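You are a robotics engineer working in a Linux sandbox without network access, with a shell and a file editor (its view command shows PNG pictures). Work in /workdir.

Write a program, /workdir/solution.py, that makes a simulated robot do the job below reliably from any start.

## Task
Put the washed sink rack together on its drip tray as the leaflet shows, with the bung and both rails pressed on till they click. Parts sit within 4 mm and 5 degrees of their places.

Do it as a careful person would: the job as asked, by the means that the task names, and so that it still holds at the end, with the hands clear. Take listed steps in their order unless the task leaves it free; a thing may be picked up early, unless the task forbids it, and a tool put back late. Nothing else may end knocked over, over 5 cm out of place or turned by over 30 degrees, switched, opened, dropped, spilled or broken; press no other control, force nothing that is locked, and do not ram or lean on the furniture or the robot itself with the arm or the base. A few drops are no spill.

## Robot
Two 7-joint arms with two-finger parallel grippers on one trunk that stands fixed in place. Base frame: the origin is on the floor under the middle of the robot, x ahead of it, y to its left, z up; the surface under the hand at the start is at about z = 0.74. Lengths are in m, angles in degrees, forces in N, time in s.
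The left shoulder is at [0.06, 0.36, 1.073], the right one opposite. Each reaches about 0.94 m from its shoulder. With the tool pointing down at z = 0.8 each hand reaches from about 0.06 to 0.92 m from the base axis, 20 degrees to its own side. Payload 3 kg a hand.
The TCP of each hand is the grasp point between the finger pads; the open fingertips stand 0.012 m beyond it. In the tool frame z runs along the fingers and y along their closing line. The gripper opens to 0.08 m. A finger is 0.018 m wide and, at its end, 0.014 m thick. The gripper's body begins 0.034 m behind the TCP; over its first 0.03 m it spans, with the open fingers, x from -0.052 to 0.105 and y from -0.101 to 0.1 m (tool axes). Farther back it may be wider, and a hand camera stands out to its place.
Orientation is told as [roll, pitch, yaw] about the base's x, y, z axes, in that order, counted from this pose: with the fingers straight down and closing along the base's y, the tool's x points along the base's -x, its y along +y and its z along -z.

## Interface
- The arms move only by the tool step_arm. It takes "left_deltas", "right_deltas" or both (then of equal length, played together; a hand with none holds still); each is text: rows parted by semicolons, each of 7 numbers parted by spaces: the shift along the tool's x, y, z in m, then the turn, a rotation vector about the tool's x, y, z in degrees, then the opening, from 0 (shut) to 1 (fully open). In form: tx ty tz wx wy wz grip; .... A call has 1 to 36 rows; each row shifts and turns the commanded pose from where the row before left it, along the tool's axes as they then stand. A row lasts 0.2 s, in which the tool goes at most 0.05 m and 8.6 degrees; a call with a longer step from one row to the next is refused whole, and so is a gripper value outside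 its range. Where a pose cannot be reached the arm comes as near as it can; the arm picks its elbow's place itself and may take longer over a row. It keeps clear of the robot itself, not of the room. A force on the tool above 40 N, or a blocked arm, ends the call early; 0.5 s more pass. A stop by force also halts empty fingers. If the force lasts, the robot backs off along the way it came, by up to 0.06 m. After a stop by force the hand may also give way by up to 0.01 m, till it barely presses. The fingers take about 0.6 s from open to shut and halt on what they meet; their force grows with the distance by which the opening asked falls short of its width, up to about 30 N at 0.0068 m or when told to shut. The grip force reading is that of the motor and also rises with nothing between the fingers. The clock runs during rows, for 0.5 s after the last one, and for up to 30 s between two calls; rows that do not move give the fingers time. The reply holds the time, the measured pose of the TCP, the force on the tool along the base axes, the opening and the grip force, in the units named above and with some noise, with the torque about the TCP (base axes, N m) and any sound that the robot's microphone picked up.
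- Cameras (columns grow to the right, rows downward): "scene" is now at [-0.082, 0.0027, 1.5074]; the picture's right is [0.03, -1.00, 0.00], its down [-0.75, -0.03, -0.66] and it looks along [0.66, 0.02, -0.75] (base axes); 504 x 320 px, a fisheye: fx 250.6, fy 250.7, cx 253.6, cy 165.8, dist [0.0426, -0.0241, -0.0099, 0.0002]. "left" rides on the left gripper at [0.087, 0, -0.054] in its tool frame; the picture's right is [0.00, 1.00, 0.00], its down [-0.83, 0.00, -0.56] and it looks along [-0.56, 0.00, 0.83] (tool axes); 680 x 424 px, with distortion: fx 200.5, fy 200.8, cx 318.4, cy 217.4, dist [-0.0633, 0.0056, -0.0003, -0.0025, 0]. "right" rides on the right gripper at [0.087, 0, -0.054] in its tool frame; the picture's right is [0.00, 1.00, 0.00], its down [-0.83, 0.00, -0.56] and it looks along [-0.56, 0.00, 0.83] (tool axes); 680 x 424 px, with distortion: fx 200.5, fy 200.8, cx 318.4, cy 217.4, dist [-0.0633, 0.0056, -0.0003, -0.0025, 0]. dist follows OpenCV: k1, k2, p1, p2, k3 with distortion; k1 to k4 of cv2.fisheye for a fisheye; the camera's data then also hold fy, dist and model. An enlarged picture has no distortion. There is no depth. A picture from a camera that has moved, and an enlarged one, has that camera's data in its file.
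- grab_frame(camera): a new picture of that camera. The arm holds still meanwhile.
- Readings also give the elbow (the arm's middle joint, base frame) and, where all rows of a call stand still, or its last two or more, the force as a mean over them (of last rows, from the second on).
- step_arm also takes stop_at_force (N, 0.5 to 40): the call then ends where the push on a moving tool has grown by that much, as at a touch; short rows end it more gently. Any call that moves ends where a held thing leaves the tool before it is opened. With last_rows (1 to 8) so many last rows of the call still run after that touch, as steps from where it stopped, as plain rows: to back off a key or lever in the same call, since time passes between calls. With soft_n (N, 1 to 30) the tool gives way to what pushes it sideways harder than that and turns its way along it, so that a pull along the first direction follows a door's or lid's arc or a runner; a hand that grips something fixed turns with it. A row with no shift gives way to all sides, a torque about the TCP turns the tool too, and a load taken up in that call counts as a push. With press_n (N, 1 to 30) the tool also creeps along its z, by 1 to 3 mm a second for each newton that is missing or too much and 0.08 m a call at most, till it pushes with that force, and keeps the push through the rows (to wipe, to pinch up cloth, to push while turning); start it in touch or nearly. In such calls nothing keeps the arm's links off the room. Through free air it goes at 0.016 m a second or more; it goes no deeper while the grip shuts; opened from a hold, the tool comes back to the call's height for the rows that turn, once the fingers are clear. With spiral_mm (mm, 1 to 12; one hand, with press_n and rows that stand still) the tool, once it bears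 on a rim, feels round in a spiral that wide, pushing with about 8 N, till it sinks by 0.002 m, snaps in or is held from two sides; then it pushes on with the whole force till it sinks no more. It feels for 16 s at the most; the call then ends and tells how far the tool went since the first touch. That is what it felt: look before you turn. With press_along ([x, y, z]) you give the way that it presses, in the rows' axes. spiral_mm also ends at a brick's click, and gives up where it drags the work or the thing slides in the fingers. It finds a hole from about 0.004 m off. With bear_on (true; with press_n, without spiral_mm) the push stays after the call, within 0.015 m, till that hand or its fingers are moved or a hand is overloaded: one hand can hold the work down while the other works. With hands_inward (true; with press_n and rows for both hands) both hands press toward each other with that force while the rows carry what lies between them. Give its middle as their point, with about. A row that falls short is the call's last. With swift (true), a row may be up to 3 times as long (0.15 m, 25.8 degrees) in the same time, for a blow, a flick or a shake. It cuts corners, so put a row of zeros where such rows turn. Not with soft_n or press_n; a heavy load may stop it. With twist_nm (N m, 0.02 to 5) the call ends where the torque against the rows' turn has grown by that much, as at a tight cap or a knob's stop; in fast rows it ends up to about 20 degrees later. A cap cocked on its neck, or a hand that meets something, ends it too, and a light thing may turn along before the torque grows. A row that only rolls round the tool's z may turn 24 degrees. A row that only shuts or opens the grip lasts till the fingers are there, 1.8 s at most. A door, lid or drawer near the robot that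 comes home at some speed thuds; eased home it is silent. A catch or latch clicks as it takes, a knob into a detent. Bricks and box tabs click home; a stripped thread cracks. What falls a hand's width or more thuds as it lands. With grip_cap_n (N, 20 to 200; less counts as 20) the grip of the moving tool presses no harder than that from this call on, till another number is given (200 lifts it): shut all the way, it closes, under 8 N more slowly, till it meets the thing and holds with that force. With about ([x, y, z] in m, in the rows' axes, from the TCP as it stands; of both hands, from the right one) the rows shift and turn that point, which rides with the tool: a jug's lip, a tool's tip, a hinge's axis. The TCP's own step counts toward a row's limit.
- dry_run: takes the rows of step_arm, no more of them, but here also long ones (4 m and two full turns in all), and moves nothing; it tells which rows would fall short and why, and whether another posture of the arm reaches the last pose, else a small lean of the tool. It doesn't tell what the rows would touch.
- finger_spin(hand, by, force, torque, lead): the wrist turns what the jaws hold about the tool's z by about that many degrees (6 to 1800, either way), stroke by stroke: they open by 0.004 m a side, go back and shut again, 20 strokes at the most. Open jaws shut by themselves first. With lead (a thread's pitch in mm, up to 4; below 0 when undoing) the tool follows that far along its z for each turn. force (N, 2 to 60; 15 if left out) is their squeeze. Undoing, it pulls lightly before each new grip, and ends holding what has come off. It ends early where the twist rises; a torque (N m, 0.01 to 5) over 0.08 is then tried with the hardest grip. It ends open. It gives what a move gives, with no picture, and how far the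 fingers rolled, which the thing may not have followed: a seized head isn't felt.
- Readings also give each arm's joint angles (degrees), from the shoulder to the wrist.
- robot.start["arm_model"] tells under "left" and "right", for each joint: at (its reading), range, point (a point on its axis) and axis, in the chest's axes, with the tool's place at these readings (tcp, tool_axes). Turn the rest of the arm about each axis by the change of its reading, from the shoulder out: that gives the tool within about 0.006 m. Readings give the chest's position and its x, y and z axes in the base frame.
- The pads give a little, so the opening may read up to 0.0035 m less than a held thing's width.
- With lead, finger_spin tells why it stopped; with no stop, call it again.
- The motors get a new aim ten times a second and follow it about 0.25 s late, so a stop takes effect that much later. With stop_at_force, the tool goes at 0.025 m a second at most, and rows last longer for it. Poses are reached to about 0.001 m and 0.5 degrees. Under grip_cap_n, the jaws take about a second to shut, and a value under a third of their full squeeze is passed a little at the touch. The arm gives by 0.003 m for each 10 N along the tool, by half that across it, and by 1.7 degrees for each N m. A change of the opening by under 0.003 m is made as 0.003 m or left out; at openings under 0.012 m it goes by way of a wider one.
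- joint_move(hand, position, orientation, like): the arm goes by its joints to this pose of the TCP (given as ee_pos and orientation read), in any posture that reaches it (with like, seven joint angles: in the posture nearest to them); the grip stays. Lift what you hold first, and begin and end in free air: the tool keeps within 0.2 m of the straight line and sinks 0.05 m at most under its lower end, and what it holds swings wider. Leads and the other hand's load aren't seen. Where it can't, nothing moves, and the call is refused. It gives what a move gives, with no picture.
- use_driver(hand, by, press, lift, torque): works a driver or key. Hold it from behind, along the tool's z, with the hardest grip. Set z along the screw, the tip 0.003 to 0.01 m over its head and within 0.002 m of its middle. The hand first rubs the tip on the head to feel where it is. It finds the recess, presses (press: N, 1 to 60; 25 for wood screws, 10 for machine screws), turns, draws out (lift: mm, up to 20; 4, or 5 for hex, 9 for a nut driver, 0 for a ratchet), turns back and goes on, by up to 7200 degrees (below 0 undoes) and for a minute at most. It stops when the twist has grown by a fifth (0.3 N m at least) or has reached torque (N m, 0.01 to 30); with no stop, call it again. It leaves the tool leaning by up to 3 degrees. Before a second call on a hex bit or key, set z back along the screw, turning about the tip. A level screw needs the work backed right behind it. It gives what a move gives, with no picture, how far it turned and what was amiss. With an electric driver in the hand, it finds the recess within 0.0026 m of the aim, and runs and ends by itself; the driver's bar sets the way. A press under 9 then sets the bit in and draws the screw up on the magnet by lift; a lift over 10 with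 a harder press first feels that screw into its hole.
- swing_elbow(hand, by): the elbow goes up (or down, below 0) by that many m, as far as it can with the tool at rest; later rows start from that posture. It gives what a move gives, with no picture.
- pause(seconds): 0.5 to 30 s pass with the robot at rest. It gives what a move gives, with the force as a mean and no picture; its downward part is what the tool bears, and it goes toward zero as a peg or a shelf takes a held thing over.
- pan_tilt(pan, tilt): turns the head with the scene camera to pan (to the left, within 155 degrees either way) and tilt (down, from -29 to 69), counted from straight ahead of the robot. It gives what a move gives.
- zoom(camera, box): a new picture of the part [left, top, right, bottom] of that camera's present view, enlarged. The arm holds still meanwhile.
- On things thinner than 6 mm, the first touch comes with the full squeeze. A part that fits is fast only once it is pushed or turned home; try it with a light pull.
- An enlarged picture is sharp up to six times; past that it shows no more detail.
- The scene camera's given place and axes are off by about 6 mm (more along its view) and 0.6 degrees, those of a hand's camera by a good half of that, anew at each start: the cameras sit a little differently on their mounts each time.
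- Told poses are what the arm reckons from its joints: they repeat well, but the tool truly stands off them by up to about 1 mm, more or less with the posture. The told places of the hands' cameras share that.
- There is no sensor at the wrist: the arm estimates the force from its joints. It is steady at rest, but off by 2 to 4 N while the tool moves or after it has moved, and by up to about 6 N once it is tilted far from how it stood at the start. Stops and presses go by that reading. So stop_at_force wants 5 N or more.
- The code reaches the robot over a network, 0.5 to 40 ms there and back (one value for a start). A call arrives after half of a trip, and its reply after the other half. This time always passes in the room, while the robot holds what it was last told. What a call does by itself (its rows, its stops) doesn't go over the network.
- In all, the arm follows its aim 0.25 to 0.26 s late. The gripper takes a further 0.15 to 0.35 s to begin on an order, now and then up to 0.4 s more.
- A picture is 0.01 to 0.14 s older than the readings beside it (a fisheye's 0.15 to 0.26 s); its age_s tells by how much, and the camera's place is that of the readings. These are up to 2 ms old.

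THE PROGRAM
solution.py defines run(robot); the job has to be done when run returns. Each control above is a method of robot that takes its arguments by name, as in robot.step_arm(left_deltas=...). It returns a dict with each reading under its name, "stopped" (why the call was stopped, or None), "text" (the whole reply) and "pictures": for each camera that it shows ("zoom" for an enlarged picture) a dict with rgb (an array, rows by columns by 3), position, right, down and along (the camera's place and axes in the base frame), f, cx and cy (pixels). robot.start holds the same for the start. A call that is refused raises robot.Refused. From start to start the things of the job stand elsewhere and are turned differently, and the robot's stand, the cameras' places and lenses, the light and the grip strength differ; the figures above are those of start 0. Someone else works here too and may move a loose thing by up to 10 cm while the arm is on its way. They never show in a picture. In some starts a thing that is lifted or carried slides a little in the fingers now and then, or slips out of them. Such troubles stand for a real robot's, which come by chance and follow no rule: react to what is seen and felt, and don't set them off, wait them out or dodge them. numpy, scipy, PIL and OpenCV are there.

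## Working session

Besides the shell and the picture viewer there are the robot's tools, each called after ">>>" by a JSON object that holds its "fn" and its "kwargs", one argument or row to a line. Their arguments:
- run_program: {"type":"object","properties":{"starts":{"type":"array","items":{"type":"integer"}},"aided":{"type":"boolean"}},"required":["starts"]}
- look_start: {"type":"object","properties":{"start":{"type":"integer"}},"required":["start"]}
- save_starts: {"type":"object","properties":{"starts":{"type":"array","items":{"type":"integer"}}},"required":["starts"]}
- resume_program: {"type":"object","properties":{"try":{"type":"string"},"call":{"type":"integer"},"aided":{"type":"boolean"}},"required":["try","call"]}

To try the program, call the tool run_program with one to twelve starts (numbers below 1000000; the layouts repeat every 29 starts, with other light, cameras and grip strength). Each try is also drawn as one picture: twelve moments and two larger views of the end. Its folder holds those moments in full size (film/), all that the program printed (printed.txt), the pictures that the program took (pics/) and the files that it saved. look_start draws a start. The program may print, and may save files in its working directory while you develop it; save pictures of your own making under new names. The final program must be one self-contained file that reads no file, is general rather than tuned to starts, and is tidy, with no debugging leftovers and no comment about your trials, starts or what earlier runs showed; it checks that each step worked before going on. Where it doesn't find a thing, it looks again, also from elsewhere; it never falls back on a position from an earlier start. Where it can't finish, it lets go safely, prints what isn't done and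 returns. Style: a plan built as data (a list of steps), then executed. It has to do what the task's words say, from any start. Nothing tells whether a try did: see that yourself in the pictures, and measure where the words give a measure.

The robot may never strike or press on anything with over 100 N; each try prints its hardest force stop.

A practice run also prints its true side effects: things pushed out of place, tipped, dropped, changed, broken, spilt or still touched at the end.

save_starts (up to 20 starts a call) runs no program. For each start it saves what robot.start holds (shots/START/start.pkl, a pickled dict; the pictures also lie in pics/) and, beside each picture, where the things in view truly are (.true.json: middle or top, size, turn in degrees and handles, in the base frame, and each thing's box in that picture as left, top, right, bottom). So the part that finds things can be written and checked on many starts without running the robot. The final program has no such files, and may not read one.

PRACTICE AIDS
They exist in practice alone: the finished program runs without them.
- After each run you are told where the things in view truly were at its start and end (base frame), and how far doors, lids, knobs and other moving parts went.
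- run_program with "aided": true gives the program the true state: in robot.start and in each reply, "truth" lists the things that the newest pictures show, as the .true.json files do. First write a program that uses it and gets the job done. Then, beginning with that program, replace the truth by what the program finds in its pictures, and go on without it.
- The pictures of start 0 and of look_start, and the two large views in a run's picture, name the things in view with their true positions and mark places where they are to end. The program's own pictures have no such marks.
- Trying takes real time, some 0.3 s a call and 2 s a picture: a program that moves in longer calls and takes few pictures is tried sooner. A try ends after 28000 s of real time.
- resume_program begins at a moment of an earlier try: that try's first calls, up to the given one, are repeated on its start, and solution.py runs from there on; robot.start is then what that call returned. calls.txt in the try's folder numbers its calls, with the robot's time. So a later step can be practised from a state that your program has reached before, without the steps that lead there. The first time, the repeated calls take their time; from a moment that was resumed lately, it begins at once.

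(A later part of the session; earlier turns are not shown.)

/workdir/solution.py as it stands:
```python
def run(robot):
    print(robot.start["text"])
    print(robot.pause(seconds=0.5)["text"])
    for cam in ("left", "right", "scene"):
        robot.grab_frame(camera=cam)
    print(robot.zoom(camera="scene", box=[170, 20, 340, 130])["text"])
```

View /tmp/m.png

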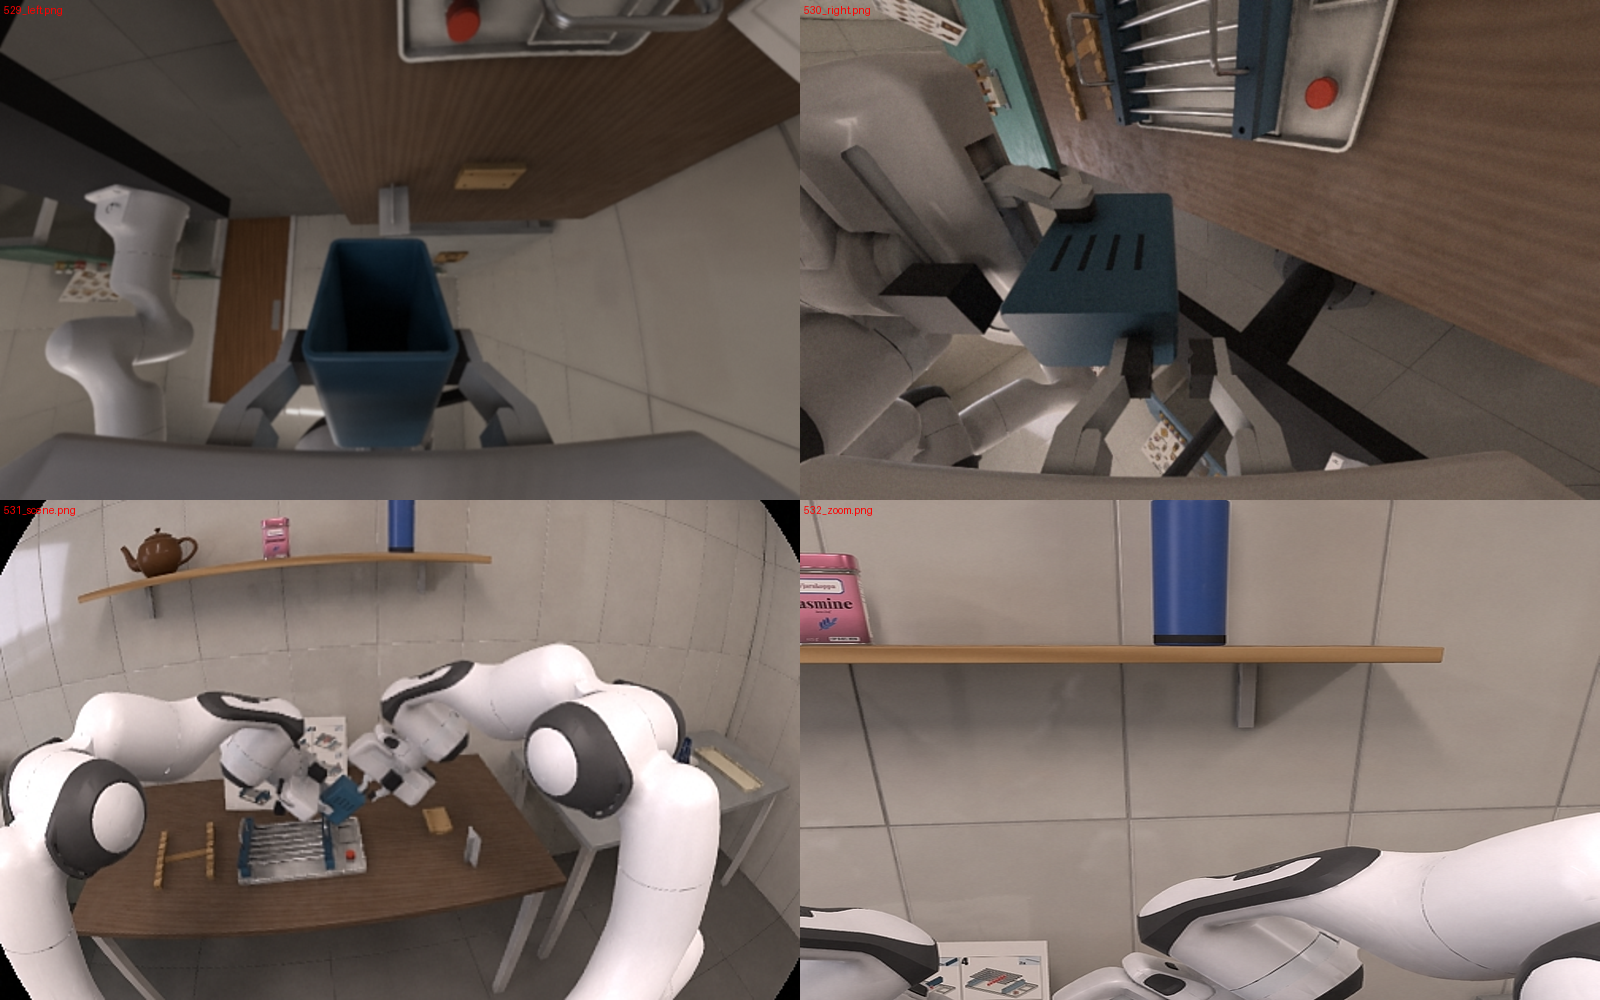

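```bash
cd /workdir && cp old/solution_final_b.py solution.py; grep -n "def right_way_round" -A32 src/c_seeing.py; grep -n "flips" src/*.py; grep -n "holder" src/b_shapes.py; cat dev/off.py; grep -n "def colour_share" -A28 src/c_seeing.py
```

```text
260:def right_way_round(thing, pictures, others):
261-    """The thing, or a flipped one in its stead if the pictures bear that out better."""
262-    if not thing.shape.flips:
263-        return thing
264-    rest, offers = [other for other in others if other is not thing], []
265-    for flip in [np.eye(4), *thing.shape.flips]:
266-        pose = thing.pose @ flip
267-        found = fit([Thing(thing.kind, pose)], pictures, FREE, rest, shift(*thing.middle))
268-        evidence = (found.support - 0.4) * found.count
269-        offers.append((evidence - 5, Thing(thing.kind, found.move @ pose)) if offers else (evidence, thing))
270-    note("  flips", thing.kind, np.round([offer[0] for offer in offers]))  #dev
271-    return max(offers, key=lambda offer: offer[0])[1]
272-
273-
274-def near_and_far(*spread):
275-    return [(np.eye(4), times * np.array(spread)) for times in (1, 3)]
276-
277-
278-def rod_slide(rod, picture):
279-    """The move along its axis that lays the rod's nearer end on the first edge across it, or None."""
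280-    eye = moved(inv(rod.pose), picture.camera[:3, 3])
281-    way, ticks = np.sign(eye[0]), np.arange(-25, 25, 0.2)
282-    angles = np.arctan2(eye[2], eye[1]) + np.radians(np.linspace(-45, 45, 9))
283-    arc = np.c_[np.full(9, way * (ROD_HALF - ROD_CHAMFER)), ROD_RADIUS * np.cos(angles), ROD_RADIUS * np.sin(angles)]
284-    colours = picture.sample(picture.pixels(moved(rod.pose, arc + way * ticks[:, None, None] * X)))
285-    slope = np.median(norm(colours[4:] - colours[:-4], axis=2), axis=1)
286-    peaks = np.flatnonzero((slope[:-1] > 11) & (slope[:-1] >= slope[1:]))
287-    places, strong = ticks[peaks + 2], slope[peaks] > slope.max() / 4
288-    if not strong.any():
289-        return None
290-    # Faint edges are reflections, unless they lie just before a strong one.
291-    return shift(*way * places[places > places[strong][0] - 3.1][0] * rod.pose[:3, 0])
292-
src/b_shapes.py:17:    Its probes show its colour, and the points of its margin don't. Its flips are the half turns
src/b_shapes.py:23:        self.rows, self.boxes, self.marks, self.probes, self.margin, self.flips = [], [], [], [], [], []
src/b_shapes.py:109:    shape.flips = [HALF_TURN]
src/b_shapes.py:137:    shape.flips = [spin(axis, 180, top / 2 * Z) for axis in (X, Y, Z)]
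src/b_shapes.py:156:    shape.flips = [spin(X, 180, 44.6 * Z)]
src/c_seeing.py:262:    if not thing.shape.flips:
src/c_seeing.py:265:    for flip in [np.eye(4), *thing.shape.flips]:
src/c_seeing.py:270:    note("  flips", thing.kind, np.round([offer[0] for offer in offers]))  #dev
src/f_scene.py:42:        for pose in poses + [pose @ flip for pose in poses for flip in SHAPES[kind].flips if flip[2, 2] > 0]:
149:def holder_shape():
240:    tray_shape, end_shape, rail_shape, holder_shape, divider_shape, bung_shape,
import sys,glob,json,time,pickle
sys.path.insert(0,"/workdir/dev"); from build import source; exec(source(True))
np.set_printoptions(precision=2,suppress=True,linewidth=170)
def truth(s):
    T={}
    for c in ('scene','right','left'):
        for t in json.load(open(f'/workdir/shots/{s}/pics/000_{c}.true.json'))['things']: T[(t['name'],tuple(t['centre']))]=t
    K={'rack end':'end','rack rod':'rod','plate hoop':'hoop','chopstick holder':'holder','cross divider':'divider','drain bung':'bung','clamp rail':'rail'}
    return [Thing(K[t['name']],shift(t['centre'][0]*1000,t['centre'][1]*1000,{'rack rod':759,'plate hoop':744}.get(t['name'],740))@spin(Z,t['yaw']+90*(-1 if t['name']=='rack rod' else 1))) for t in T.values()]
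def survey_data(run):
    s=int(run.split('start')[1])
    class R: start=pickle.load(open(f'/workdir/shots/{s}/start.pkl','rb'))
    arms={h:Arm(R,h) for h in('left','right')}; pics={h:[] for h in arms}
    for (h,p0,p1),fn in zip(pickle.load(open(f'/workdir/runs/{run}/log.pkl','rb')),sorted(glob.glob(f'/workdir/runs/{run}/pics/*zoom.png'))):
        j=json.load(open(fn[:-4]+'.json')); j['rgb']=cv2.imread(fn)[:,:,::-1]; arms[h].pose=p0; pics[h].append(Picture(j,arms[h]))
    return s,arms,pics
def overlay(pic,things,scale=1):
    im=np.clip(pic.rgb,0,255).astype(np.uint8)[:,:,::-1].copy()
    if scale!=1: im=cv2.resize(im,None,fx=scale,fy=scale,interpolation=cv2.INTER_CUBIC)
    for t in things:
        P,_,_=model_edges(t,pic,things)
        for u,v in (pic.pixels(P)+.5)*scale-.5: cv2.circle(im,(int(u*8),int(v*8)),5,(0,255,0),-1,cv2.LINE_AA,3)
    return cv2.rotate(im,cv2.ROTATE_180)
def sheet(fn,ims,cols):
    H,W=ims[0].shape[:2]; M=np.zeros((-(-len(ims)//cols)*H,cols*W,3),np.uint8)
    for k,i in enumerate(ims): M[k//cols*H:k//cols*H+i.shape[0],k%cols*W:k%cols*W+i.shape[1]]=i[:H,:W]
    cv2.imwrite(fn,M)
def note(*a): print(*a)
def show(*a): pass
_calls=[0]
class _A: pass
def pic_name(run,n):
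    ps=sorted(int(f[-7:-4]) for f in glob.glob(f'/workdir/runs/{run}/p_*.pkl')); zs=zooms(run)
    return zs[-len(ps):][ps.index(n)][:-4]
def load_pic(run,n,arm=None):
    d=pickle.load(open(f'/workdir/runs/{run}/p_{n:03d}.pkl','rb')); fn=pic_name(run,n)
    if arm is None: arm=_A(); vars(arm).update(d)
    else: arm.pose,arm.opening=d['pose'],d['opening']
    j=json.load(open(fn+'.json')); j['rgb']=cv2.imread(fn+'.png')[:,:,::-1]; return Picture(j,arm)
def load_things(run,n,tag=''): return [Thing(k,p) for k,p in pickle.load(open(f'/workdir/runs/{run}/t_{n:03d}{tag}.pkl','rb'))]
def survey_of(run):
    if run.startswith('012'): return survey_data(run)
    s=int(run.split('start')[1]); ns=sorted(int(f[-7:-4]) for f in glob.glob(f'/workdir/runs/{run}/p_*.pkl'))[:10]
    arms={}; pics={'right':[],'left':[]}
    for n in ns:
        d=pickle.load(open(f'/workdir/runs/{run}/p_{n:03d}.pkl','rb')); h=d['side']
        if h not in arms: arms[h]=_A(); vars(arms[h]).update(d); arms[h].mount=d['told_mount']; arms[h].zoom=1.0
        pics[h].append(load_pic(run,n,arms[h]))
    return s,arms,pics
def raw_pic(fn,arm):
    j=json.load(open(fn[:-4]+'.json')); j['rgb']=cv2.imread(fn)[:,:,::-1]
    arm.pose=camera_pose(j)@inv(arm.told_mount); return Picture(j,arm)
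def raw_arms(s):
    class R: start=pickle.load(open(f'/workdir/shots/{s}/start.pkl','rb'))
    return {h:Arm(R,h) for h in('right','left')}
def zooms(run): return sorted(glob.glob(f'/workdir/runs/{run}/pics/*_zoom.png'),key=lambda f:int(f.split('/')[-1].split('_')[0]))
304:def colour_share(thing, pictures, others=()):
305-    """How much of the thing's place shows its colour, where nothing else is in the way."""
306-    shares = []
307-    for picture in pictures:
308-        points = moved(thing.pose, thing.shape.probes)
309-        seen = picture.inside(picture.pixels(points)) & ~picture.behind_hand(points)
310-        for other in others:
311-            if other is not thing:
312-                seen &= ~behind_boxes(points, picture.camera[:3, 3], other.shape.boxes, other.pose, 0)
313-        shares.extend(picture.lookup(picture.tint(thing.shape.colour), picture.pixels(points[seen]), 0))
314-    return np.mean(shares) if len(shares) else 0.0
315-
316-
317-def poses_by_colour(shape, pictures, area, stance, turns, known):
318-    """The poses in `area` (x range, y range) where the pictures show the shape's colour, with their scores."""
319-    size, (low, high) = 2 * shape.radius, np.transpose(area)
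320-    corner, cells = low - size, tuple(int(count) for count in (high - low + 2 * size) / CELL + 2)
321-    axes = [np.arange(*limits, 4.0 if size < 400 else 6.0) for limits in area]
322-    places = np.stack(np.meshgrid(*axes, [0.0]), -1).reshape(-1, 3)
323-    core = moved(stance, shape.probes[norm(shape.probes - np.mean(shape.probes, 0), axis=1).argmin()])
324-    views = [(picture, picture.unexplained(shape.colour, known)) for picture in pictures]
325-    hits = np.array([picture.lookup(cv2.dilate(tint, np.ones((5, 5))), picture.pixels(places + core[2] * Z), 0.45)
326-                     for picture, tint in views])
327-    places, hits = places[hits.max(0) > 0.6], hits.mean(0)[hits.max(0) > 0.6]
328-
329-    @functools.cache
330-    def tint_plan(height):
331-        votes = np.array([picture.plan(tint - 0.45, np.r_[corner, height], cells, 0) for picture, tint in views])
332-        return 0.45 + votes.sum(0) / (np.count_nonzero(votes, axis=0) + 1).astype(np.float32)
```

```bash
cd /workdir && sed -n 1,240p src/b_shapes.py
```

```text
# --------------------------------------------------------------------------- shapes
# A shape's origin is the middle of its foot (a rod's: of its axis), x runs along it.

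TABLE = 740.0
TRAY_FLOOR, POCKET_TOP = 4.0, 15.6
LEFT_POCKET, RIGHT_POCKET = (0, 150), (0, -80)
HOLDER_POCKET, DRAIN = (45, -137), (-60, -137)
END_HEIGHT, NOTCH_PITCH, NOTCH_DEPTH, NOTCH_BACK = 50.0, 26.0, 11.0, 6.5
RAIL_HEIGHT, ROD_HEIGHT, ROD_HALF, ROD_RADIUS, ROD_CHAMFER = 14.0, 44.0, 121.0, 5.0, 1.0
REST_PITCH, BLOCK_PITCH = 32.0, 40.0


class Shape:
    """Edges that a camera can see, boxes that take up room, and marks that fix its pose.

    Its probes show its colour, and the points of its margin don't. Its flips are the half turns
    that change only its finer edges.
    """

    def __init__(self, colour, spacing=3.0, bright_top=False):
        self.colour, self.spacing, self.bright_top = colour, spacing, bright_top
        self.rows, self.boxes, self.marks, self.probes, self.margin, self.flips = [], [], [], [], [], []

    def line(self, start, end, face, other_face, radius=0.0):
        """An edge between two faces, given by their normals."""
        start, way = np.array(start, float), np.subtract(end, start)
        count = max(2, int(norm(way) / self.spacing))
        for share in (np.arange(count) + 1) / (count + 1):
            self.rows.append(np.r_[start + share * way, unit(way), face, other_face, radius])

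    def tube(self, start, end, radius):
        """The two outlines of a cylinder."""
        for side in (1, -1):
            self.line(start, end, NONE, NONE, side * radius)

    def ring(self, centre, radius, cap, outward, axis=Z, count=24):
        """A round edge; `cap` and `outward` give the signs of its two faces' normals."""
        for angle in np.arange(count) * 2 * np.pi / count:
            spoke = np.cos(angle) * Y + np.sin(angle) * np.cross(axis, Y)
            self.rows.append(np.r_[centre + radius * spoke, np.cross(axis, spoke),
                                   cap * axis, outward * spoke, 0])

    def frame(self, centre, half_x, half_y, cap, outward, corner=0.0):
        """A level rectangle of edges."""
        for side in (1, -1):
            for along, across, length, width in ((X, Y, half_x, half_y), (Y, X, half_y, half_x)):
                middle, arm = centre + side * width * across, (length - corner) * along
                self.line(middle - arm, middle + arm, cap * Z, outward * side * across)

    def posts(self, half_x, half_y, top):
        for i, j in itertools.product((1, -1), repeat=2):
            self.line((i * half_x, j * half_y, 0), (i * half_x, j * half_y, top), i * X, j * Y)

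    def box(self, xs, ys, zs):
        self.boxes.append([min(xs), min(ys), min(zs), max(xs), max(ys), max(zs)])

    def block(self, half_x, half_y, top):
        self.frame(top * Z, half_x, half_y, 1, 1)
        self.frame(NONE, half_x, half_y, -1, 1)
        self.posts(half_x, half_y, top)
        self.box((-half_x, half_x), (-half_y, half_y), (0, top))

    def pocket(self, centre, half_x, half_y, wall, top, corner=1.0):
        """Four walls round an opening."""
        x, y = centre
        self.frame(np.r_[x, y, top], half_x, half_y, 1, -1, corner)
        self.frame(np.r_[x, y, top], half_x + wall, half_y + wall, 1, 1, corner)
        for side in (1, -1):
            self.box((x + side * half_x, x + side * (half_x + wall)), (y - half_y, y + half_y), (0, top))
            self.box((x - half_x, x + half_x), (y + side * half_y, y + side * (half_y + wall)), (0, top))

    def finish(self):
        rows, self.boxes = np.array(self.rows), np.array(self.boxes, float)
        self.points, self.tangents, self.radii = rows[:, :3], rows[:, 3:6], rows[:, 12]
        self.faces = rows[:, 6:12].reshape(-1, 2, 3)
        clouds = []
        for box in self.boxes:
            axes = [np.linspace(a, b, 2 + int((b - a) / (5 if b - a < 260 else 10)))
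                    for a, b in zip(box[:3], box[3:])]
            clouds.append(np.stack(np.meshgrid(*axes), -1).reshape(-1, 3))
        cloud = np.concatenate(clouds)
        self.cloud = cloud[box_gaps(cloud, self.boxes).min(1) > -0.01]
        self.low, self.high = self.cloud.min(0), self.cloud.max(0)
        self.middle = (self.low + self.high) / 2
        self.corners = box_corners(np.r_[self.low, self.high])
        inner = self.cloud - np.clip((self.cloud - self.middle) * 0.3, -3, 3)
        self.probes = np.array(self.probes) if self.probes else inner[spread_out(inner, 28)]
        self.marks = np.array(self.marks) if self.marks else self.probes[:4]
        self.radius = norm(self.high - self.middle)
        pairs = [(i, i + bit) for i in range(8) for bit in (1, 2, 4) if not i & bit]
        self.box_edges = np.concatenate([box_corners(box)[pairs] for box in self.boxes])
        return self


def tray_shape():
    shape = Shape("white", 5, bright_top=True)
    shape.pocket((0, 0), 108, 171, 4, 17.7, corner=14)
    shape.box((-108, 108), (-171, 171), (0, TRAY_FLOOR))
    shape.spacing = 4
    shape.pocket(LEFT_POCKET, 98.65, 12.6, 3.8, POCKET_TOP)
    shape.pocket(RIGHT_POCKET, 98.65, 12.6, 3.8, POCKET_TOP)
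    shape.pocket(HOLDER_POCKET, 35.6, 25.6, 2.85, POCKET_TOP)
    shape.ring(np.r_[DRAIN, POCKET_TOP], 14, 1, 1)
    shape.ring(np.r_[DRAIN, POCKET_TOP], 9.4, 1, -1)
    shape.box(np.add(DRAIN[0], (-10, 10)), np.add(DRAIN[1], (-10, 10)), (0, POCKET_TOP))
    for side, share in itertools.product((1, -1), np.linspace(-0.8, 0.8, 5)):
        shape.margin += [(side * 126, share * 175, 9), (share * 112, side * 189, 9)]
    shape.flips = [HALF_TURN]
    return shape


def end_shape():
    """Its notches are open toward +y."""
    shape, top, floor = Shape("blue"), END_HEIGHT - 0.3, END_HEIGHT - NOTCH_DEPTH
    length, side, back = 97.9, 11.9, -NOTCH_BACK
    shape.frame(NONE, length, side, -1, 1)
    shape.posts(length, side, top)
    shape.line((-length, -side, top), (length, -side, top), Z, -Y)
    shape.box((-length, length), (-side, side), (0, floor))
    shape.box((-length, length), (-side, back), (floor, top))
    cuts = [-length, *(i * NOTCH_PITCH + half for i in range(-3, 4) for half in (-5.5, 5.5)), length]
    for a, b in zip(cuts[::2], cuts[1::2]):
        shape.line((a, side, top), (b, side, top), Z, Y)
        shape.box((a, b), (-side, side), (floor, top))
    for a, b in zip(cuts[1::2], cuts[2::2]):
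        shape.line((a, back, top), (b, back, top), Z, Y)
        shape.line((a, side, floor), (b, side, floor), Z, Y)
        for x, face in ((a, X), (b, -X)):
            shape.line((x, back, top), (x, side, top), Z, face)
            shape.line((x, side, floor), (x, side, top), Y, face)
    for way in (1, -1):
        shape.line((way * length, -side, top), (way * length, side, top), Z, way * X)
        shape.tube((way * 91, 0, top), (way * 91, 0, top + 8), 3.35)
        shape.ring(np.r_[way * 91, 0, top], 3.35, 0, 1, count=12)
        shape.box((way * 88.6, way * 93.4), (-2.4, 2.4), (top, top + 10))
    shape.flips = [spin(axis, 180, top / 2 * Z) for axis in (X, Y, Z)]
    return shape


def rail_shape():
    shape = Shape("blue")
    shape.block(100, 12.03, RAIL_HEIGHT)
    for x, radius in ((91, 3.7), (-91, 3.7), (39, 3.33), (-39, 3.33)):
        shape.ring(np.r_[x, 0, RAIL_HEIGHT], radius, 1, 0, count=20)
    return shape


def holder_shape():
    shape = Shape("blue")
    shape.pocket((0, 0), 32, 22, 3, 89.2, corner=5)
    shape.frame(NONE, 35, 25, -1, 1, corner=5)
    shape.box((-32, 32), (-22, 22), (0, 3))
    for i, j in itertools.product((1, -1), repeat=2):
        shape.tube((i * 30, j * 20, 2), (i * 30, j * 20, 86), 5)
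    shape.flips = [spin(X, 180, 44.6 * Z)]
    return shape


def divider_shape():
    shape = Shape("white")
    shape.block(31, 1.6, 104.5)
    shape.block(1.6, 21.1, 85)
    # Its foot is mostly in shadow.
    shape.probes = [(x, 0, z) for z in (102, 55, 88, 72) for x in (-28, 28, -17, 17)] + [(0, 0, 94), (0, 0, 102)]
    shape.probes += [(0, y, 84) for y in (-19, -10, 10, 19)]
    return shape


def bung_shape():
    shape = Shape("red", 1.5)
    shape.ring(25 * Z, 11, 1, 0, count=32)
    shape.ring(22.8 * Z, 13, 1, 1, count=32)
    shape.ring(8.7 * Z, 13, -1, 1, count=32)
    shape.ring(0.5 * Z, 8.7, -1, 1)
    shape.tube(8.7 * Z, 22.8 * Z, 13)
    shape.tube(1 * Z, 8 * Z, 8.85)
    for half_x, half_y in ((12, 5), (9.2, 9.2), (5, 12)):
        shape.box((-half_x, half_x), (-half_y, half_y), (8.7, 24.5))
    shape.box((-6, 6), (-6, 6), (0, 8.7))
    shape.marks = [NONE, 25 * Z]
    return shape


def hoop_shape():
    shape = Shape("steel", 2)
    shape.tube((-29, 0, 65), (29, 0, 65), 2.97)
    shape.box((-35, 35), (-2.1, 2.1), (62.9, 67.1))
    for way in (1, -1):
        shape.tube((way * 39, 0, 1), (way * 39, 0, 55), 2.97)
        shape.ring(np.r_[way * 39, 0, 0.3], 2.9, -1, 1)
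        shape.box((way * 36.9, way * 41.1), (-2.1, 2.1), (0, 61))
    return shape


def rod_shape():
    shape = Shape("steel")
    shape.tube(-ROD_HALF * X, ROD_HALF * X, ROD_RADIUS)
    for way in (1, -1):
        shape.ring(way * (ROD_HALF - ROD_CHAMFER) * X, ROD_RADIUS, way, 1, axis=X, count=32)
    for half_y, half_z in ((4.6, 1.9), (1.9, 4.6)):
        shape.box((-ROD_HALF, ROD_HALF), (-half_y, half_y), (-half_z, half_z))
    shape.marks = [-ROD_HALF * X, ROD_HALF * X]
    return shape


def block_shape():
    """The wooden block that the hoops stand in."""
    shape = Shape("wood")
    shape.block(55, 35, 15.5)
    return shape


def rest_shape():
    """The notched wooden rest that the rods lie on."""
    shape = Shape("wood", 4)
    cuts = [-124, *(i * REST_PITCH + half for i in range(-3, 4) for half in (-5.4, 5.4)), 124]
    for y in (80, -80):
        shape.frame(y * Y, 124, 10, 0, 1)
        shape.box((-124, 124), (y - 10, y + 10), (0, 14))
        for a, b in zip(cuts[::2], cuts[1::2]):
            shape.frame(np.r_[(a + b) / 2, y, 18.7], (b - a) / 2, 10, 1, 1)
            shape.box((a, b), (y - 10, y + 10), (14, 18.7))
            shape.probes += [((a + b) / 2, y + aside, 18.7) for aside in (-5, 5)]
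    shape.box((-10, 10), (-70, 70), (0, 5.5))
    return shape


def leaflet_shape():
    shape = Shape("white", 6)
    shape.line((0, -210, 0), (0, 210, 0), -X, NONE)
    for y in (210, -210):
        shape.line((0, y, 0), (0, y, 200), -X, NONE)
    shape.box((0, 2), (-210, 210), (0, 290))
    shape.probes = [(0, y, z) for y in range(-200, 201, 25) for z in (5, 30)]
    return shape


SHAPES = {make.__name__.removesuffix("_shape"): make().finish() for make in (
    tray_shape, end_shape, rail_shape, holder_shape, divider_shape, bung_shape,
```

```bash
cd /workdir && cat src/c_seeing.py
```

```text
# --------------------------------------------------------------------------- seeing

CELL = 2.0

# How far off a thing may be, in three shifts and three turns: on the table, anywhere, and between the pads.
FLAT, FREE, HELD = np.array([[1, 1, 0, 0, 0, 1], [1, 1, 1, 0.5, 0.5, 0.5], [1.5, 0.4, 1.5, 0.8, 1.5, 0.4]])

# The nearness to an edge that speaks neither for a pose nor against it.
UNDECIDED = 0.3


class Picture:
    """An undistorted picture of a hand's camera."""

    def __init__(self, shot, arm):
        self.rgb = cv2.GaussianBlur(shot["rgb"].astype(np.float32), (0, 0), 0.9)
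        self.told_focus, self.centre = shot["f"], np.array([shot["cx"], shot["cy"]])
        self.size = np.array(self.rgb.shape[1::-1])
        self.arm, self.hand = arm, np.r_[HAND_BODY[:1], finger_boxes(arm.opening)]
        self.tool = camera_pose(shot) @ inv(arm.told_mount)
        self.tool[:3, 3] = arm.pose[:3, 3]
        self.maps, self.known_edges = {}, None

    @property
    def camera(self):
        return self.tool @ self.arm.mount

    @property
    def focus(self):
        return self.told_focus * self.arm.zoom

    def pixels(self, points):
        local = moved(inv(self.camera), points)
        scale = self.focus / np.maximum(local[..., 2], 1.0)
        return np.stack([self.centre[i] + local[..., i] * scale for i in (0, 1)], -1)

    def inside(self, pixels, margin=0):
        x, y = pixels[..., 0], pixels[..., 1]
        return (x >= margin) & (y >= margin) & (x <= self.size[0] - 1 - margin) & (y <= self.size[1] - 1 - margin)

    def lookup(self, image, pixels, outside, *channel):
        column, row = (np.clip(pixels[..., i] + 0.5, 0, self.size[i] - 1).astype(int) for i in (0, 1))
        return np.where(self.inside(pixels), image[(row, column, *channel)], outside)

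    def plan(self, image, corner, cells, outside):
        """The image as it lies on a level grid of CELL-sized cells that begins at `corner`."""
        grid = np.c_[CELL * X, CELL * Y, corner - self.camera[:3, 3]]
        lens = np.array([[self.focus, 0, self.centre[0]], [0, self.focus, self.centre[1]], [0, 0, 1]])
        return cv2.warpPerspective(image, lens @ self.camera[:3, :3].T @ grid, cells,
                                   flags=cv2.INTER_NEAREST | cv2.WARP_INVERSE_MAP, borderValue=outside)

    def sample(self, pixels):
        return cv2.remap(self.rgb, pixels.astype(np.float32), None, cv2.INTER_CUBIC, borderMode=cv2.BORDER_REPLICATE)

    def behind_hand(self, points):
        return behind_boxes(points, self.camera[:3, 3], self.hand, self.tool, 2.5)

    def mask(self, boxes, pose):
        """The pixels that these boxes cover."""
        mask = np.zeros(self.rgb.shape[:2], np.uint8)
        for box in boxes:
            outline = np.clip(self.pixels(moved(pose, box_corners(box, 2))), -3e4, 3e4).astype(np.int32)
            cv2.fillConvexPoly(mask, cv2.convexHull(outline), 1)
        return mask > 0

    def tint(self, colour):
        """How well each pixel fits a colour, judged against the table's; undecided on the hand."""
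        if colour not in self.maps:
            logs = np.log((self.rgb + 6) / (self.arm.table_colour + 6))
            red, blue, light = logs[..., 0] - logs[..., 1], logs[..., 2] - logs[..., 1], logs[..., 1]
            cold = blue - red
            margins = {"blue": [(cold - 0.5) / 0.06],
                       "red": [(red - 0.35) / 0.06],
                       "wood": [(-cold - 0.1) / 0.04, (0.3 - red) / 0.05, (light + 0.1) / 0.1],
                       "white": [(cold - 0.15) / 0.04, (0.55 - cold) / 0.05, (light - 0.15) / 0.1],
                       "steel": [(cold - 0.15) / 0.05, (0.55 - cold) / 0.05]}[colour]
            fits = 0.5 + 0.5 * np.tanh(np.min(margins, axis=0))
            self.maps[colour] = np.where(self.mask(self.hand, self.tool), 0.45, fits).astype(np.float32)
        return self.maps[colour]

    def unexplained(self, colour, known):
        """The tint, undecided where a known thing accounts for it or may hide it; white looks much like steel."""
        tint = self.tint(colour).copy()
        for thing in known:
            covered = self.mask(thing.shape.boxes, thing.pose)
            most = {(colour, colour): 0.45, ("steel", "white"): 0.6}.get((colour, thing.shape.colour), 1)
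            tint[covered] = np.clip(tint[covered], 0.45, most)
        return tint

    def edge_map(self, blur):
        """Nearness to an edge, for eight directions of it."""
        if blur not in self.maps:
            slope_x, slope_y = (cv2.Sobel(self.rgb, -1, *order) / 8 for order in ((1, 0), (0, 1)))
            whole, layers = np.sqrt((slope_x ** 2 + slope_y ** 2).sum(2)), []
            disc = cv2.getStructuringElement(cv2.MORPH_ELLIPSE, (2 * blur - 1,) * 2)
            for angle in np.arange(8) * np.pi / 8:
                slope = norm(slope_y * np.cos(angle) - slope_x * np.sin(angle), axis=2)
                strength = (slope / (whole + 1e-3)) ** 6 * slope ** 2 / (slope ** 2 + (4 * np.median(whole)) ** 2)
                layers.append(cv2.GaussianBlur(cv2.dilate(strength, disc), (0, 0), blur / 2))
            self.maps[blur] = np.dstack(layers).astype(np.float16)
        return self.maps[blur]

    def account_for(self, things):
        """Notes for each pixel the directions of these things' edges there; the leaflet's print runs every way."""
        self.known_edges = np.zeros((*self.rgb.shape[:2], 2), np.float32)
        width = int(7 * self.focus / (self.camera[2, 3] - TABLE)) + 3
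        lines = np.concatenate([self.pixels(moved(thing.pose, thing.shape.box_edges)) for thing in things])
        for start, end in sorted(np.clip(lines, -3e4, 3e4), key=lambda line: norm(line[1] - line[0])):
            cv2.line(self.known_edges, start.astype(int), end.astype(int), unit(end - start).tolist(), width)
        for thing in things:
            if thing.kind == "leaflet":
                self.known_edges[self.mask(thing.shape.boxes, thing.pose)] = 1e3

    def nearness(self, pixels, ways, blur, skew):
        """How near the pixels are to an edge that runs their way, unless a known thing has one there within `skew`."""
        direction = np.round(np.arctan2(ways[..., 1], ways[..., 0]) * 8 / np.pi).astype(int) % 8
        nearness = self.lookup(self.edge_map(blur), pixels, UNDECIDED, direction)
        if self.known_edges is not None:
            known = np.stack([self.lookup(self.known_edges, pixels, 0, i) for i in (0, 1)], -1)
            nearness[(np.abs(dot(known, unit(ways))) > np.cos(np.radians(skew))) & (nearness > UNDECIDED)] = UNDECIDED
        return nearness


def model_edges(thing, picture, others):
    """The thing's edge points that the picture should show, and the ways along and across each."""
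    shape, eye, turn = thing.shape, picture.camera[:3, 3], thing.pose[:3, :3]
    points, along = moved(thing.pose, shape.points), shape.tangents @ turn.T
    across = np.cross(along, points - eye)
    apart = np.maximum(norm(across, axis=1), 2 * np.abs(shape.radii) + 1e-6)
    across = unit(across)
    points = points + across * (shape.radii / np.sqrt(1 - (shape.radii / apart) ** 2))[:, None]
    if shape.bright_top:
        across *= -np.sign(dot(shape.faces[:, 1] @ turn.T, across))[:, None]
    sight = unit(eye - points)
    facing = dot(shape.faces @ turn.T, sight[:, None]).max(1) > 0.1
    seen = (facing | (shape.radii != 0)) & picture.inside(picture.pixels(points), 5)
    seen &= np.abs(dot(along, sight)) < 0.96
    seen[seen] = ~picture.behind_hand(points[seen])
    for other in [thing] + [other for other in others if other is not thing]:
        if seen.any():
            grow = -0.3 if other is thing else 0.7
            bounds = np.r_[other.shape.low, other.shape.high][None]
            near = seen.copy()
            near[seen] = behind_boxes(points[seen], eye, bounds, other.pose, 1)
            seen[near] = ~behind_boxes(points[near], eye, other.shape.boxes, other.pose, grow)
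    return points[seen], along[seen], across[seen]


def edge_offers(picture, points, along, across, reach, rising):
    """For each point the strongest edges within `reach` across it: offsets, weights, mm per pixel.

    With `rising`, only edges count at which the picture gets brighter along `across`.
    """
    pixels = picture.pixels(points)
    tangent = unit(picture.pixels(points + 0.1 * along) - pixels)
    normal = tangent[:, ::-1] * (1, -1)
    scale = dot(picture.pixels(points + 0.1 * across) - pixels, normal) / 0.1
    normal, scale = normal * np.sign(scale)[:, None], np.abs(scale)
    span = np.minimum(reach * scale + 2, 90)
    steps = int(np.clip(2 * span.max(), 8, 70))
    ticks = np.arange(-steps, steps + 1) * (span / steps)[:, None]
    lines = pixels[:, None] + ticks[..., None] * normal[:, None]
    profile = np.mean([picture.sample(lines + aside * tangent[:, None]) for aside in range(-2, 3)], axis=0)
    tick = (span / steps)[:, None]
    change = profile[:, 2:] - profile[:, :-2]
    slope = np.sqrt(dot(change, change)) / (2 * tick)
    before, peak, after = slope[:, :-2], slope[:, 1:-1], slope[:, 2:]
    where = ticks[:, 2:-2] + tick * (before - after) / (2 * np.minimum(before - 2 * peak + after, -1e-6))
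    floor = np.clip(3 * np.quantile(slope, 0.25), 1.2, 3.0)
    weight = np.where((peak > before) & (peak >= after), peak ** 2 / (peak ** 2 + (1.3 * floor) ** 2), 0)
    weight *= (peak > floor) * (0.7 + 0.3 * peak / peak.max(1, keepdims=True).clip(1e-6))
    if rising:
        weight *= dot(change[:, 1:-1], np.ones(3)) > 0
    best = np.argsort(-weight, axis=1)[:, :8]
    return np.take_along_axis(where, best, 1) / scale[:, None], np.take_along_axis(weight, best, 1), 1 / scale


@dataclass
class Fit:
    """A move, and the share and the number of the model's edge points that the pictures bear out."""
    move: np.ndarray
    support: float = 0.0
    count: int = 0

    @property
    def amiss(self):
        """Enough of the model should show, and does not."""
        return self.count > 50 and self.support < 0.34


def best_shift(slopes, offsets, weights, spread, reach):
    """Searches all over `spread` for the move that puts the most points on edges."""
    random = np.random.default_rng(0)
    some = random.permutation(len(slopes))[:400]
    slopes, offsets, weights = (values[some].astype(np.float32) for values in (slopes, offsets, weights))
    misses = -0.5 * (np.linspace(-reach, reach, 121, dtype=np.float32) - offsets[..., None]) ** 2
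    rows, to_cells = 121 * np.arange(len(some), dtype=np.int32), slopes.T.copy() * np.float32(60 / reach)
    travel = np.sqrt((slopes ** 2).mean(0)) + 1e-9
    moves = random.uniform(-2.2, 2.2, (4000, 6)) * spread
    moves[0] = 0
    for blur in np.geomspace(max(reach / 7, 0.5), 0.3, 5):
        table = (weights[..., None] * np.exp(misses / np.float32(blur ** 2))).max(1)
        table[:, [0, -1]] = 0
        cells = np.clip(np.einsum("ij,jk->ik", moves.astype(np.float32), to_cells) + 60.5, 0, 120).astype(np.int32)
        scores = table.take(cells + rows).mean(1) - 0.004 * ((moves / spread) ** 2).sum(1)
        best = moves[np.argsort(-scores)[:60]]
        noise = random.normal(size=(1440, 6)) * np.minimum(0.5 * blur / travel, 0.5 * spread)
        moves = np.r_[best, np.repeat(best, 24, axis=0) + noise]
    return best[0]


def fit(group, pictures, spread, others=(), about=None):
    """The move that lays the edges of a group of things on those in the pictures.

    `spread` tells how far off the group may be: three shifts and three turns in the frame `about`.
    """
    about = upright_at(group[0].pose) if about is None else about
    spread = np.maximum(spread, 1e-3)
    radius = max(norm(thing.corners - about[:3, 3], axis=1).max() for thing in group)
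    wide = np.clip(2.5 * np.hypot(spread[:3].max(), np.radians(spread[3:].max()) * radius), 2, 16)
    move, rest = np.zeros(6), [other for other in others if other not in group]
    for stage, reach in enumerate((wide, 2.0, 1.2)):
        trial = [Thing(thing.kind, about @ twist(move) @ inv(about) @ thing.pose) for thing in group]
        parts = []
        for picture, thing in itertools.product(pictures, trial):
            points, along, across = model_edges(thing, picture, trial + rest)
            if len(points):
                way = across @ about[:3, :3]
                slopes = np.c_[way, np.radians(np.cross(moved(inv(about), points) - move[:3], way))]
                parts.append((slopes, *edge_offers(picture, points, along, across, reach, thing.shape.bright_top)))
        if sum(len(part[0]) for part in parts) < 12:
            return Fit(np.eye(4))
        slopes, offsets, weights, pixel = map(np.concatenate, zip(*parts))
        if stage == 0:
            move = best_shift(slopes, offsets, weights, spread, reach)
            continue
        step = np.zeros(6)
        for blur in (0.6, 0.5, 0.4, 0.3) if stage == 1 else (0.35, 0.3, 0.25, 0.25):
            blur = np.hypot(blur, 0.45 * pixel)
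            near = weights * np.exp(-0.5 * ((offsets - (slopes @ step)[:, None]) / blur[:, None]) ** 2)
            total = near.sum(1) + 1e-9
            trusted = slopes.T * total / (total + 0.25) / (1.0 + (2 * pixel) ** 2)
            pull = trusted @ ((near * offsets).sum(1) / total)
            step = np.linalg.solve(trusted @ slopes + np.diag(spread ** -2.0), pull - move / spread ** 2)
        move = move + step
    return Fit(about @ twist(move) @ inv(about), np.minimum(total, 1).mean(), len(total))


def best_fit(group, pictures, tries, others, about=None, margin=0.04):
    """Fits from several starts, each a move and a spread; a later one has to be better by `margin`."""
    best, rest = None, [other for other in others if other not in group]
    for lead, spread in tries:
        found = fit([Thing(thing.kind, lead @ thing.pose) for thing in group], pictures, spread, rest, about)
        if not best or (found.support > best.support + margin and found.count > 0.7 * best.count):
            best = Fit(found.move @ lead, found.support, found.count)
    return best


def right_way_round(thing, pictures, others):
    """The thing, or a flipped one in its stead if the pictures bear that out better."""
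    if not thing.shape.flips:
        return thing
    rest, offers = [other for other in others if other is not thing], []
    for flip in [np.eye(4), *thing.shape.flips]:
        pose = thing.pose @ flip
        found = fit([Thing(thing.kind, pose)], pictures, FREE, rest, shift(*thing.middle))
        evidence = (found.support - 0.4) * found.count
        offers.append((evidence - 5, Thing(thing.kind, found.move @ pose)) if offers else (evidence, thing))
    note("  flips", thing.kind, np.round([offer[0] for offer in offers]))  #dev
    return max(offers, key=lambda offer: offer[0])[1]


def near_and_far(*spread):
    return [(np.eye(4), times * np.array(spread)) for times in (1, 3)]


def rod_slide(rod, picture):
    """The move along its axis that lays the rod's nearer end on the first edge across it, or None."""
    eye = moved(inv(rod.pose), picture.camera[:3, 3])
    way, ticks = np.sign(eye[0]), np.arange(-25, 25, 0.2)
    angles = np.arctan2(eye[2], eye[1]) + np.radians(np.linspace(-45, 45, 9))
    arc = np.c_[np.full(9, way * (ROD_HALF - ROD_CHAMFER)), ROD_RADIUS * np.cos(angles), ROD_RADIUS * np.sin(angles)]
    colours = picture.sample(picture.pixels(moved(rod.pose, arc + way * ticks[:, None, None] * X)))
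    slope = np.median(norm(colours[4:] - colours[:-4], axis=2), axis=1)
    peaks = np.flatnonzero((slope[:-1] > 11) & (slope[:-1] >= slope[1:]))
    places, strong = ticks[peaks + 2], slope[peaks] > slope.max() / 4
    if not strong.any():
        return None
    # Faint edges are reflections, unless they lie just before a strong one.
    return shift(*way * places[places > places[strong][0] - 3.1][0] * rod.pose[:3, 0])


def locate(part, picture, tries, others, about=None, margin=0.04):
    """Fits one part in a close picture."""
    found = best_fit([part], [picture], tries, others, about, margin)
    if part.kind != "rod":
        return found
    slide = rod_slide(Thing("rod", found.move @ part.pose), picture)
    note("  slide", None if slide is None else slide[:3, 3])  #dev
    return Fit(found.move) if slide is None else Fit(slide @ found.move, found.support, found.count)


def colour_share(thing, pictures, others=()):
    """How much of the thing's place shows its colour, where nothing else is in the way."""
    shares = []
    for picture in pictures:
        points = moved(thing.pose, thing.shape.probes)
        seen = picture.inside(picture.pixels(points)) & ~picture.behind_hand(points)
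        for other in others:
            if other is not thing:
                seen &= ~behind_boxes(points, picture.camera[:3, 3], other.shape.boxes, other.pose, 0)
        shares.extend(picture.lookup(picture.tint(thing.shape.colour), picture.pixels(points[seen]), 0))
    return np.mean(shares) if len(shares) else 0.0


def poses_by_colour(shape, pictures, area, stance, turns, known):
    """The poses in `area` (x range, y range) where the pictures show the shape's colour, with their scores."""
    size, (low, high) = 2 * shape.radius, np.transpose(area)
    corner, cells = low - size, tuple(int(count) for count in (high - low + 2 * size) / CELL + 2)
    axes = [np.arange(*limits, 4.0 if size < 400 else 6.0) for limits in area]
    places = np.stack(np.meshgrid(*axes, [0.0]), -1).reshape(-1, 3)
    core = moved(stance, shape.probes[norm(shape.probes - np.mean(shape.probes, 0), axis=1).argmin()])
    views = [(picture, picture.unexplained(shape.colour, known)) for picture in pictures]
    hits = np.array([picture.lookup(cv2.dilate(tint, np.ones((5, 5))), picture.pixels(places + core[2] * Z), 0.45)
                     for picture, tint in views])
    places, hits = places[hits.max(0) > 0.6], hits.mean(0)[hits.max(0) > 0.6]

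    @functools.cache
    def tint_plan(height):
        votes = np.array([picture.plan(tint - 0.45, np.r_[corner, height], cells, 0) for picture, tint in views])
        return 0.45 + votes.sum(0) / (np.count_nonzero(votes, axis=0) + 1).astype(np.float32)

    def tint_at(spots):
        first, steps = (np.round(values[:, :2] / CELL).astype(int) @ (1, cells[0])
                        for values in (places - (*corner, 0), np.array(spots)))
        return np.mean([tint_plan(2 * round(spot[2] / 2)).take(first + step) for spot, step in zip(spots, steps)], 0)

    # A small thing has other colours round it.
    circle = [spin(Z, turn)[:3, 0] * 0.7 * size + TABLE * Z for turn in range(0, 360, 45)]
    around = tint_at(circle) / 2 * (size < 300)
    order = np.argsort(around - hits)[:2500 if size < 400 else None]
    places, around = places[order], around[order]
    poses = np.array([spin(Z, turn) @ shift(-core[0], -core[1]) @ stance for turn in turns])
    colour = np.array([tint_at(moved(pose, shape.probes)) for pose in poses]) - around
    if shape.margin:
        colour -= [tint_at(moved(pose, shape.margin)) for pose in poses]
    turn_of, place_of = np.unravel_index(np.argsort(-colour.ravel())[:2000], colour.shape)
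    poses = poses[turn_of]
    poses[:, :3, 3] += places[place_of]
    return poses, colour[turn_of, place_of]


def edge_scores(shape, poses, pictures):
    """For each pose, how near the shape's edges come to those in the pictures."""
    # A short shape can be turned further and still lie along an edge.
    some, skew = spread_out(shape.points, 90), 6 if shape.radius > 100 else 22
    rotate = poses[:, :3, :3].transpose(0, 2, 1)
    points, along = moved_by_each(poses, shape.points[some]), shape.tangents[some] @ rotate
    faces, gain = [shape.faces[some, i] @ rotate for i in (0, 1)], np.zeros(len(poses))
    for picture in pictures:
        shown = picture.inside(picture.pixels(points[:, :12])).any(1)
        if shown.any():
            sight = picture.camera[:3, 3] - points[shown]
            facing = np.maximum(*(dot(face[shown], sight) for face in faces)) >= 0
            outline = points[shown] - unit(np.cross(along[shown], sight)) * shape.radii[some, None]
            pixels = picture.pixels(outline)
            blur = int(np.clip(2.2 * picture.focus / np.median(norm(sight[:, :12], axis=2)), 2, 8))
            nearness = picture.nearness(pixels, picture.pixels(outline + along[shown]) - pixels, blur, skew)
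            gain[shown] += (facing * (nearness - UNDECIDED)).sum(1) / facing.sum(1).clip(1)
    return gain / len(pictures)


def distinct(shape, poses, count, apart):
    """The first few poses that differ from each other."""
    marks, left, chosen = moved_by_each(poses, shape.marks), np.ones(len(poses), bool), []
    while left.any() and len(chosen) < count:
        chosen.append(left.argmax())
        left &= norm(marks - marks[chosen[-1]], axis=2).max(1) > apart
    return poses[chosen]


def likely_poses(kind, pictures, area, stance, turns, count, known=()):
    """A few distinct poses that fit the kind's colour and edges best."""
    shape = SHAPES[kind]
    poses, colour = poses_by_colour(shape, pictures, area, stance, turns, known)
    if not len(poses):
        return []
    return list(distinct(shape, poses[np.argsort(-colour - edge_scores(shape, poses, pictures))], count, 12))


def ground_under(things, spot):
    """A function that gives the height of the table and the things on it, for points round `spot`."""
    corner, heights = spot[:2] - 500, np.full((1000, 1000), TABLE, np.float32)
    boxes = [moved(thing.pose, box_corners(box))
             for thing in things if thing.kind != "leaflet" for box in thing.shape.boxes]
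    for corners in sorted(boxes, key=lambda corners: corners[:, 2].max()):
        outline = np.round(corners[:, :2] - corner).astype(np.int32)
        cv2.fillConvexPoly(heights, cv2.convexHull(outline), corners[:, 2].max())
    return lambda points: cv2.remap(heights, (points[..., :2] - corner).astype(np.float32), None,
                                    cv2.INTER_NEAREST, borderMode=cv2.BORDER_REPLICATE)


def settle(shape, turns, places, ground, tip):
    """The shape's poses at rest with its middle over `places`: it tips downhill, at first by `tip` at a time."""
    some, poses = spread_out(shape.points, 80), np.tile(np.eye(4), (len(turns), 1, 1))
    for angle in [*np.geomspace(tip, 0.3, int(4 * np.log(4 * tip))), 0]:
        rotate = turns.transpose(0, 2, 1)
        points, along = (shape.points[some] - shape.middle) @ rotate, shape.tangents[some] @ rotate
        points -= unit(Z - along * along[..., 2:]) * np.abs(shape.radii[some, None])
        heights = ground(points + places[:, None]) - points[..., 2]
        contacts = points[np.arange(len(points)), heights.argmax(1)]
        turns = Rotation.from_rotvec(angle * unit(np.cross(contacts, Z)), degrees=True).as_matrix() @ turns
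    poses[:, :3, :3], poses[:, :3, 3] = turns, np.c_[places[:, :2], heights.max(1)] - turns @ shape.middle
    return poses


def fallen_poses(guess, pictures, scatters, known):
    """The likeliest of the guess and many resting poses round it, and their scores; good ones are varied on and on."""
    shape, spot = guess.shape, guess.middle
    random, ground, count = np.random.default_rng(), ground_under(known, spot), 2500
    tints = [picture.unexplained(shape.colour, known) for picture in pictures]
    for picture in pictures:
        picture.account_for(known)

    def scores(poses):
        probes = moved_by_each(poses, shape.probes)
        colours = [picture.lookup(tint, picture.pixels(probes), 0.45) for picture, tint in zip(pictures, tints)]
        return np.mean(colours, axis=(0, 2)) / 2 + edge_scores(shape, poses, pictures)

    def ranked(batches):
        return np.concatenate(batches)[np.argsort(-np.concatenate([scores(batch) for batch in batches]))]

    batches = [guess.pose[None]]
    for scatter in scatters:
        tumbled = Rotation.random(count, random).as_matrix()
        unturned = Rotation.from_rotvec(random.normal(0, 0.25, (count // 4, 1)) * Z).as_matrix() @ guess.pose[:3, :3]
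        batches += [settle(shape, turns, random.normal(spot, scatter, (len(turns), 3)), ground, tip)
                    for turns, tip in ((tumbled, 20), (unturned, 0.6))]
    poses = ranked(batches)
    for noise in (4, 2.5, 1.5, 0.7):
        best = distinct(shape, poses, 50, 2 * noise)
        poses = best[random.integers(len(best), size=count)]
        slides = random.normal(0, noise * shape.radius / 50, (count, 1)) * poses[:, :3, 0]
        places = random.normal(poses[:, :3] @ np.r_[shape.middle, 1] + slides, noise)
        turns = Rotation.from_rotvec(random.normal(0, noise / shape.radius, (count, 3))).as_matrix()
        poses = ranked([best, settle(shape, turns @ poses[:, :3, :3], places, ground, 3)])
    best = distinct(shape, poses, 6, 5)
    return best, scores(best)


def table_colour(pictures):
    grid = np.stack(np.meshgrid(np.arange(520, 900, 6), np.arange(-550, 700, 6), [TABLE]), -1).reshape(-1, 3)
    samples = []
    for picture in pictures:
        pixels = picture.pixels(grid)
        column, row = pixels[picture.inside(pixels)].astype(int).T
        samples.extend(picture.rgb[row, column])
    samples = np.array(samples)
    warmth = np.log((samples[:, 0] + 6) / (samples[:, 2] + 6))
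    return np.median(samples[warmth > np.quantile(warmth, 0.6)], axis=0)


def calibrate(arm, tray, pictures):
    """Corrects the camera's mount and focus and the tray's pose; gives how far the worst view was off before."""
    sightings, worst = [], 0.0
    for picture in pictures:
        found = fit([tray], [picture], np.array([3, 3, 3, 0.5, 0.5, 0.7]))
        if found.count > 150 and found.support > 0.35:
            pose = found.move @ tray.pose
            points, along, across = model_edges(Thing("tray", pose), picture, ())
            worst = max(worst, norm(moved(inv(found.move), points) - points, axis=1).mean())
            offsets, weights, pixel = edge_offers(picture, points, along, across, 1.2, rising=True)
            weights *= np.exp(-0.5 * (offsets / 0.5) ** 2)
            offset = offsets[np.arange(len(points)), weights.argmax(1)]
            sightings.append((picture.tool, moved(inv(pose), points), across @ pose[:3, :3],
                              moved(inv(picture.camera), points + offset[:, None] * across),
                              weights.max(1) / np.hypot(0.5, pixel)))
    if len(sightings) < 2:
        return np.inf

    def tray_pose(values):
        return tray.pose @ twist([*values[7:9], 0, 0, 0, values[9]])

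    def misses(values):
        result = [values[:7] / (3, 3, 3, 0.5, 0.5, 0.5, 0.005)]
        for tool, points, across, seen, weight in sightings:
            camera = inv(tray_pose(values)) @ tool @ arm.mount @ twist(values[:6])
            rays = moved(camera, seen * (1, 1, 1 + values[6]))
            result.append(dot(rays - points, across) * weight)
        return np.concatenate(result)

    values = least_squares(misses, np.zeros(10), loss="soft_l1", x_scale="jac").x
    arm.mount, arm.zoom = arm.mount @ twist(values[:6]), arm.zoom * (1 + values[6])
    tray.pose = tray_pose(values)
    return worst
```

>>> {"fn": "save_starts", "kwargs": {
  "starts": [7022]
}}

```text
shots/7022: start.pkl, pics/000_scene.true.json, pics/000_right.true.json, pics/000_left.true.json
```

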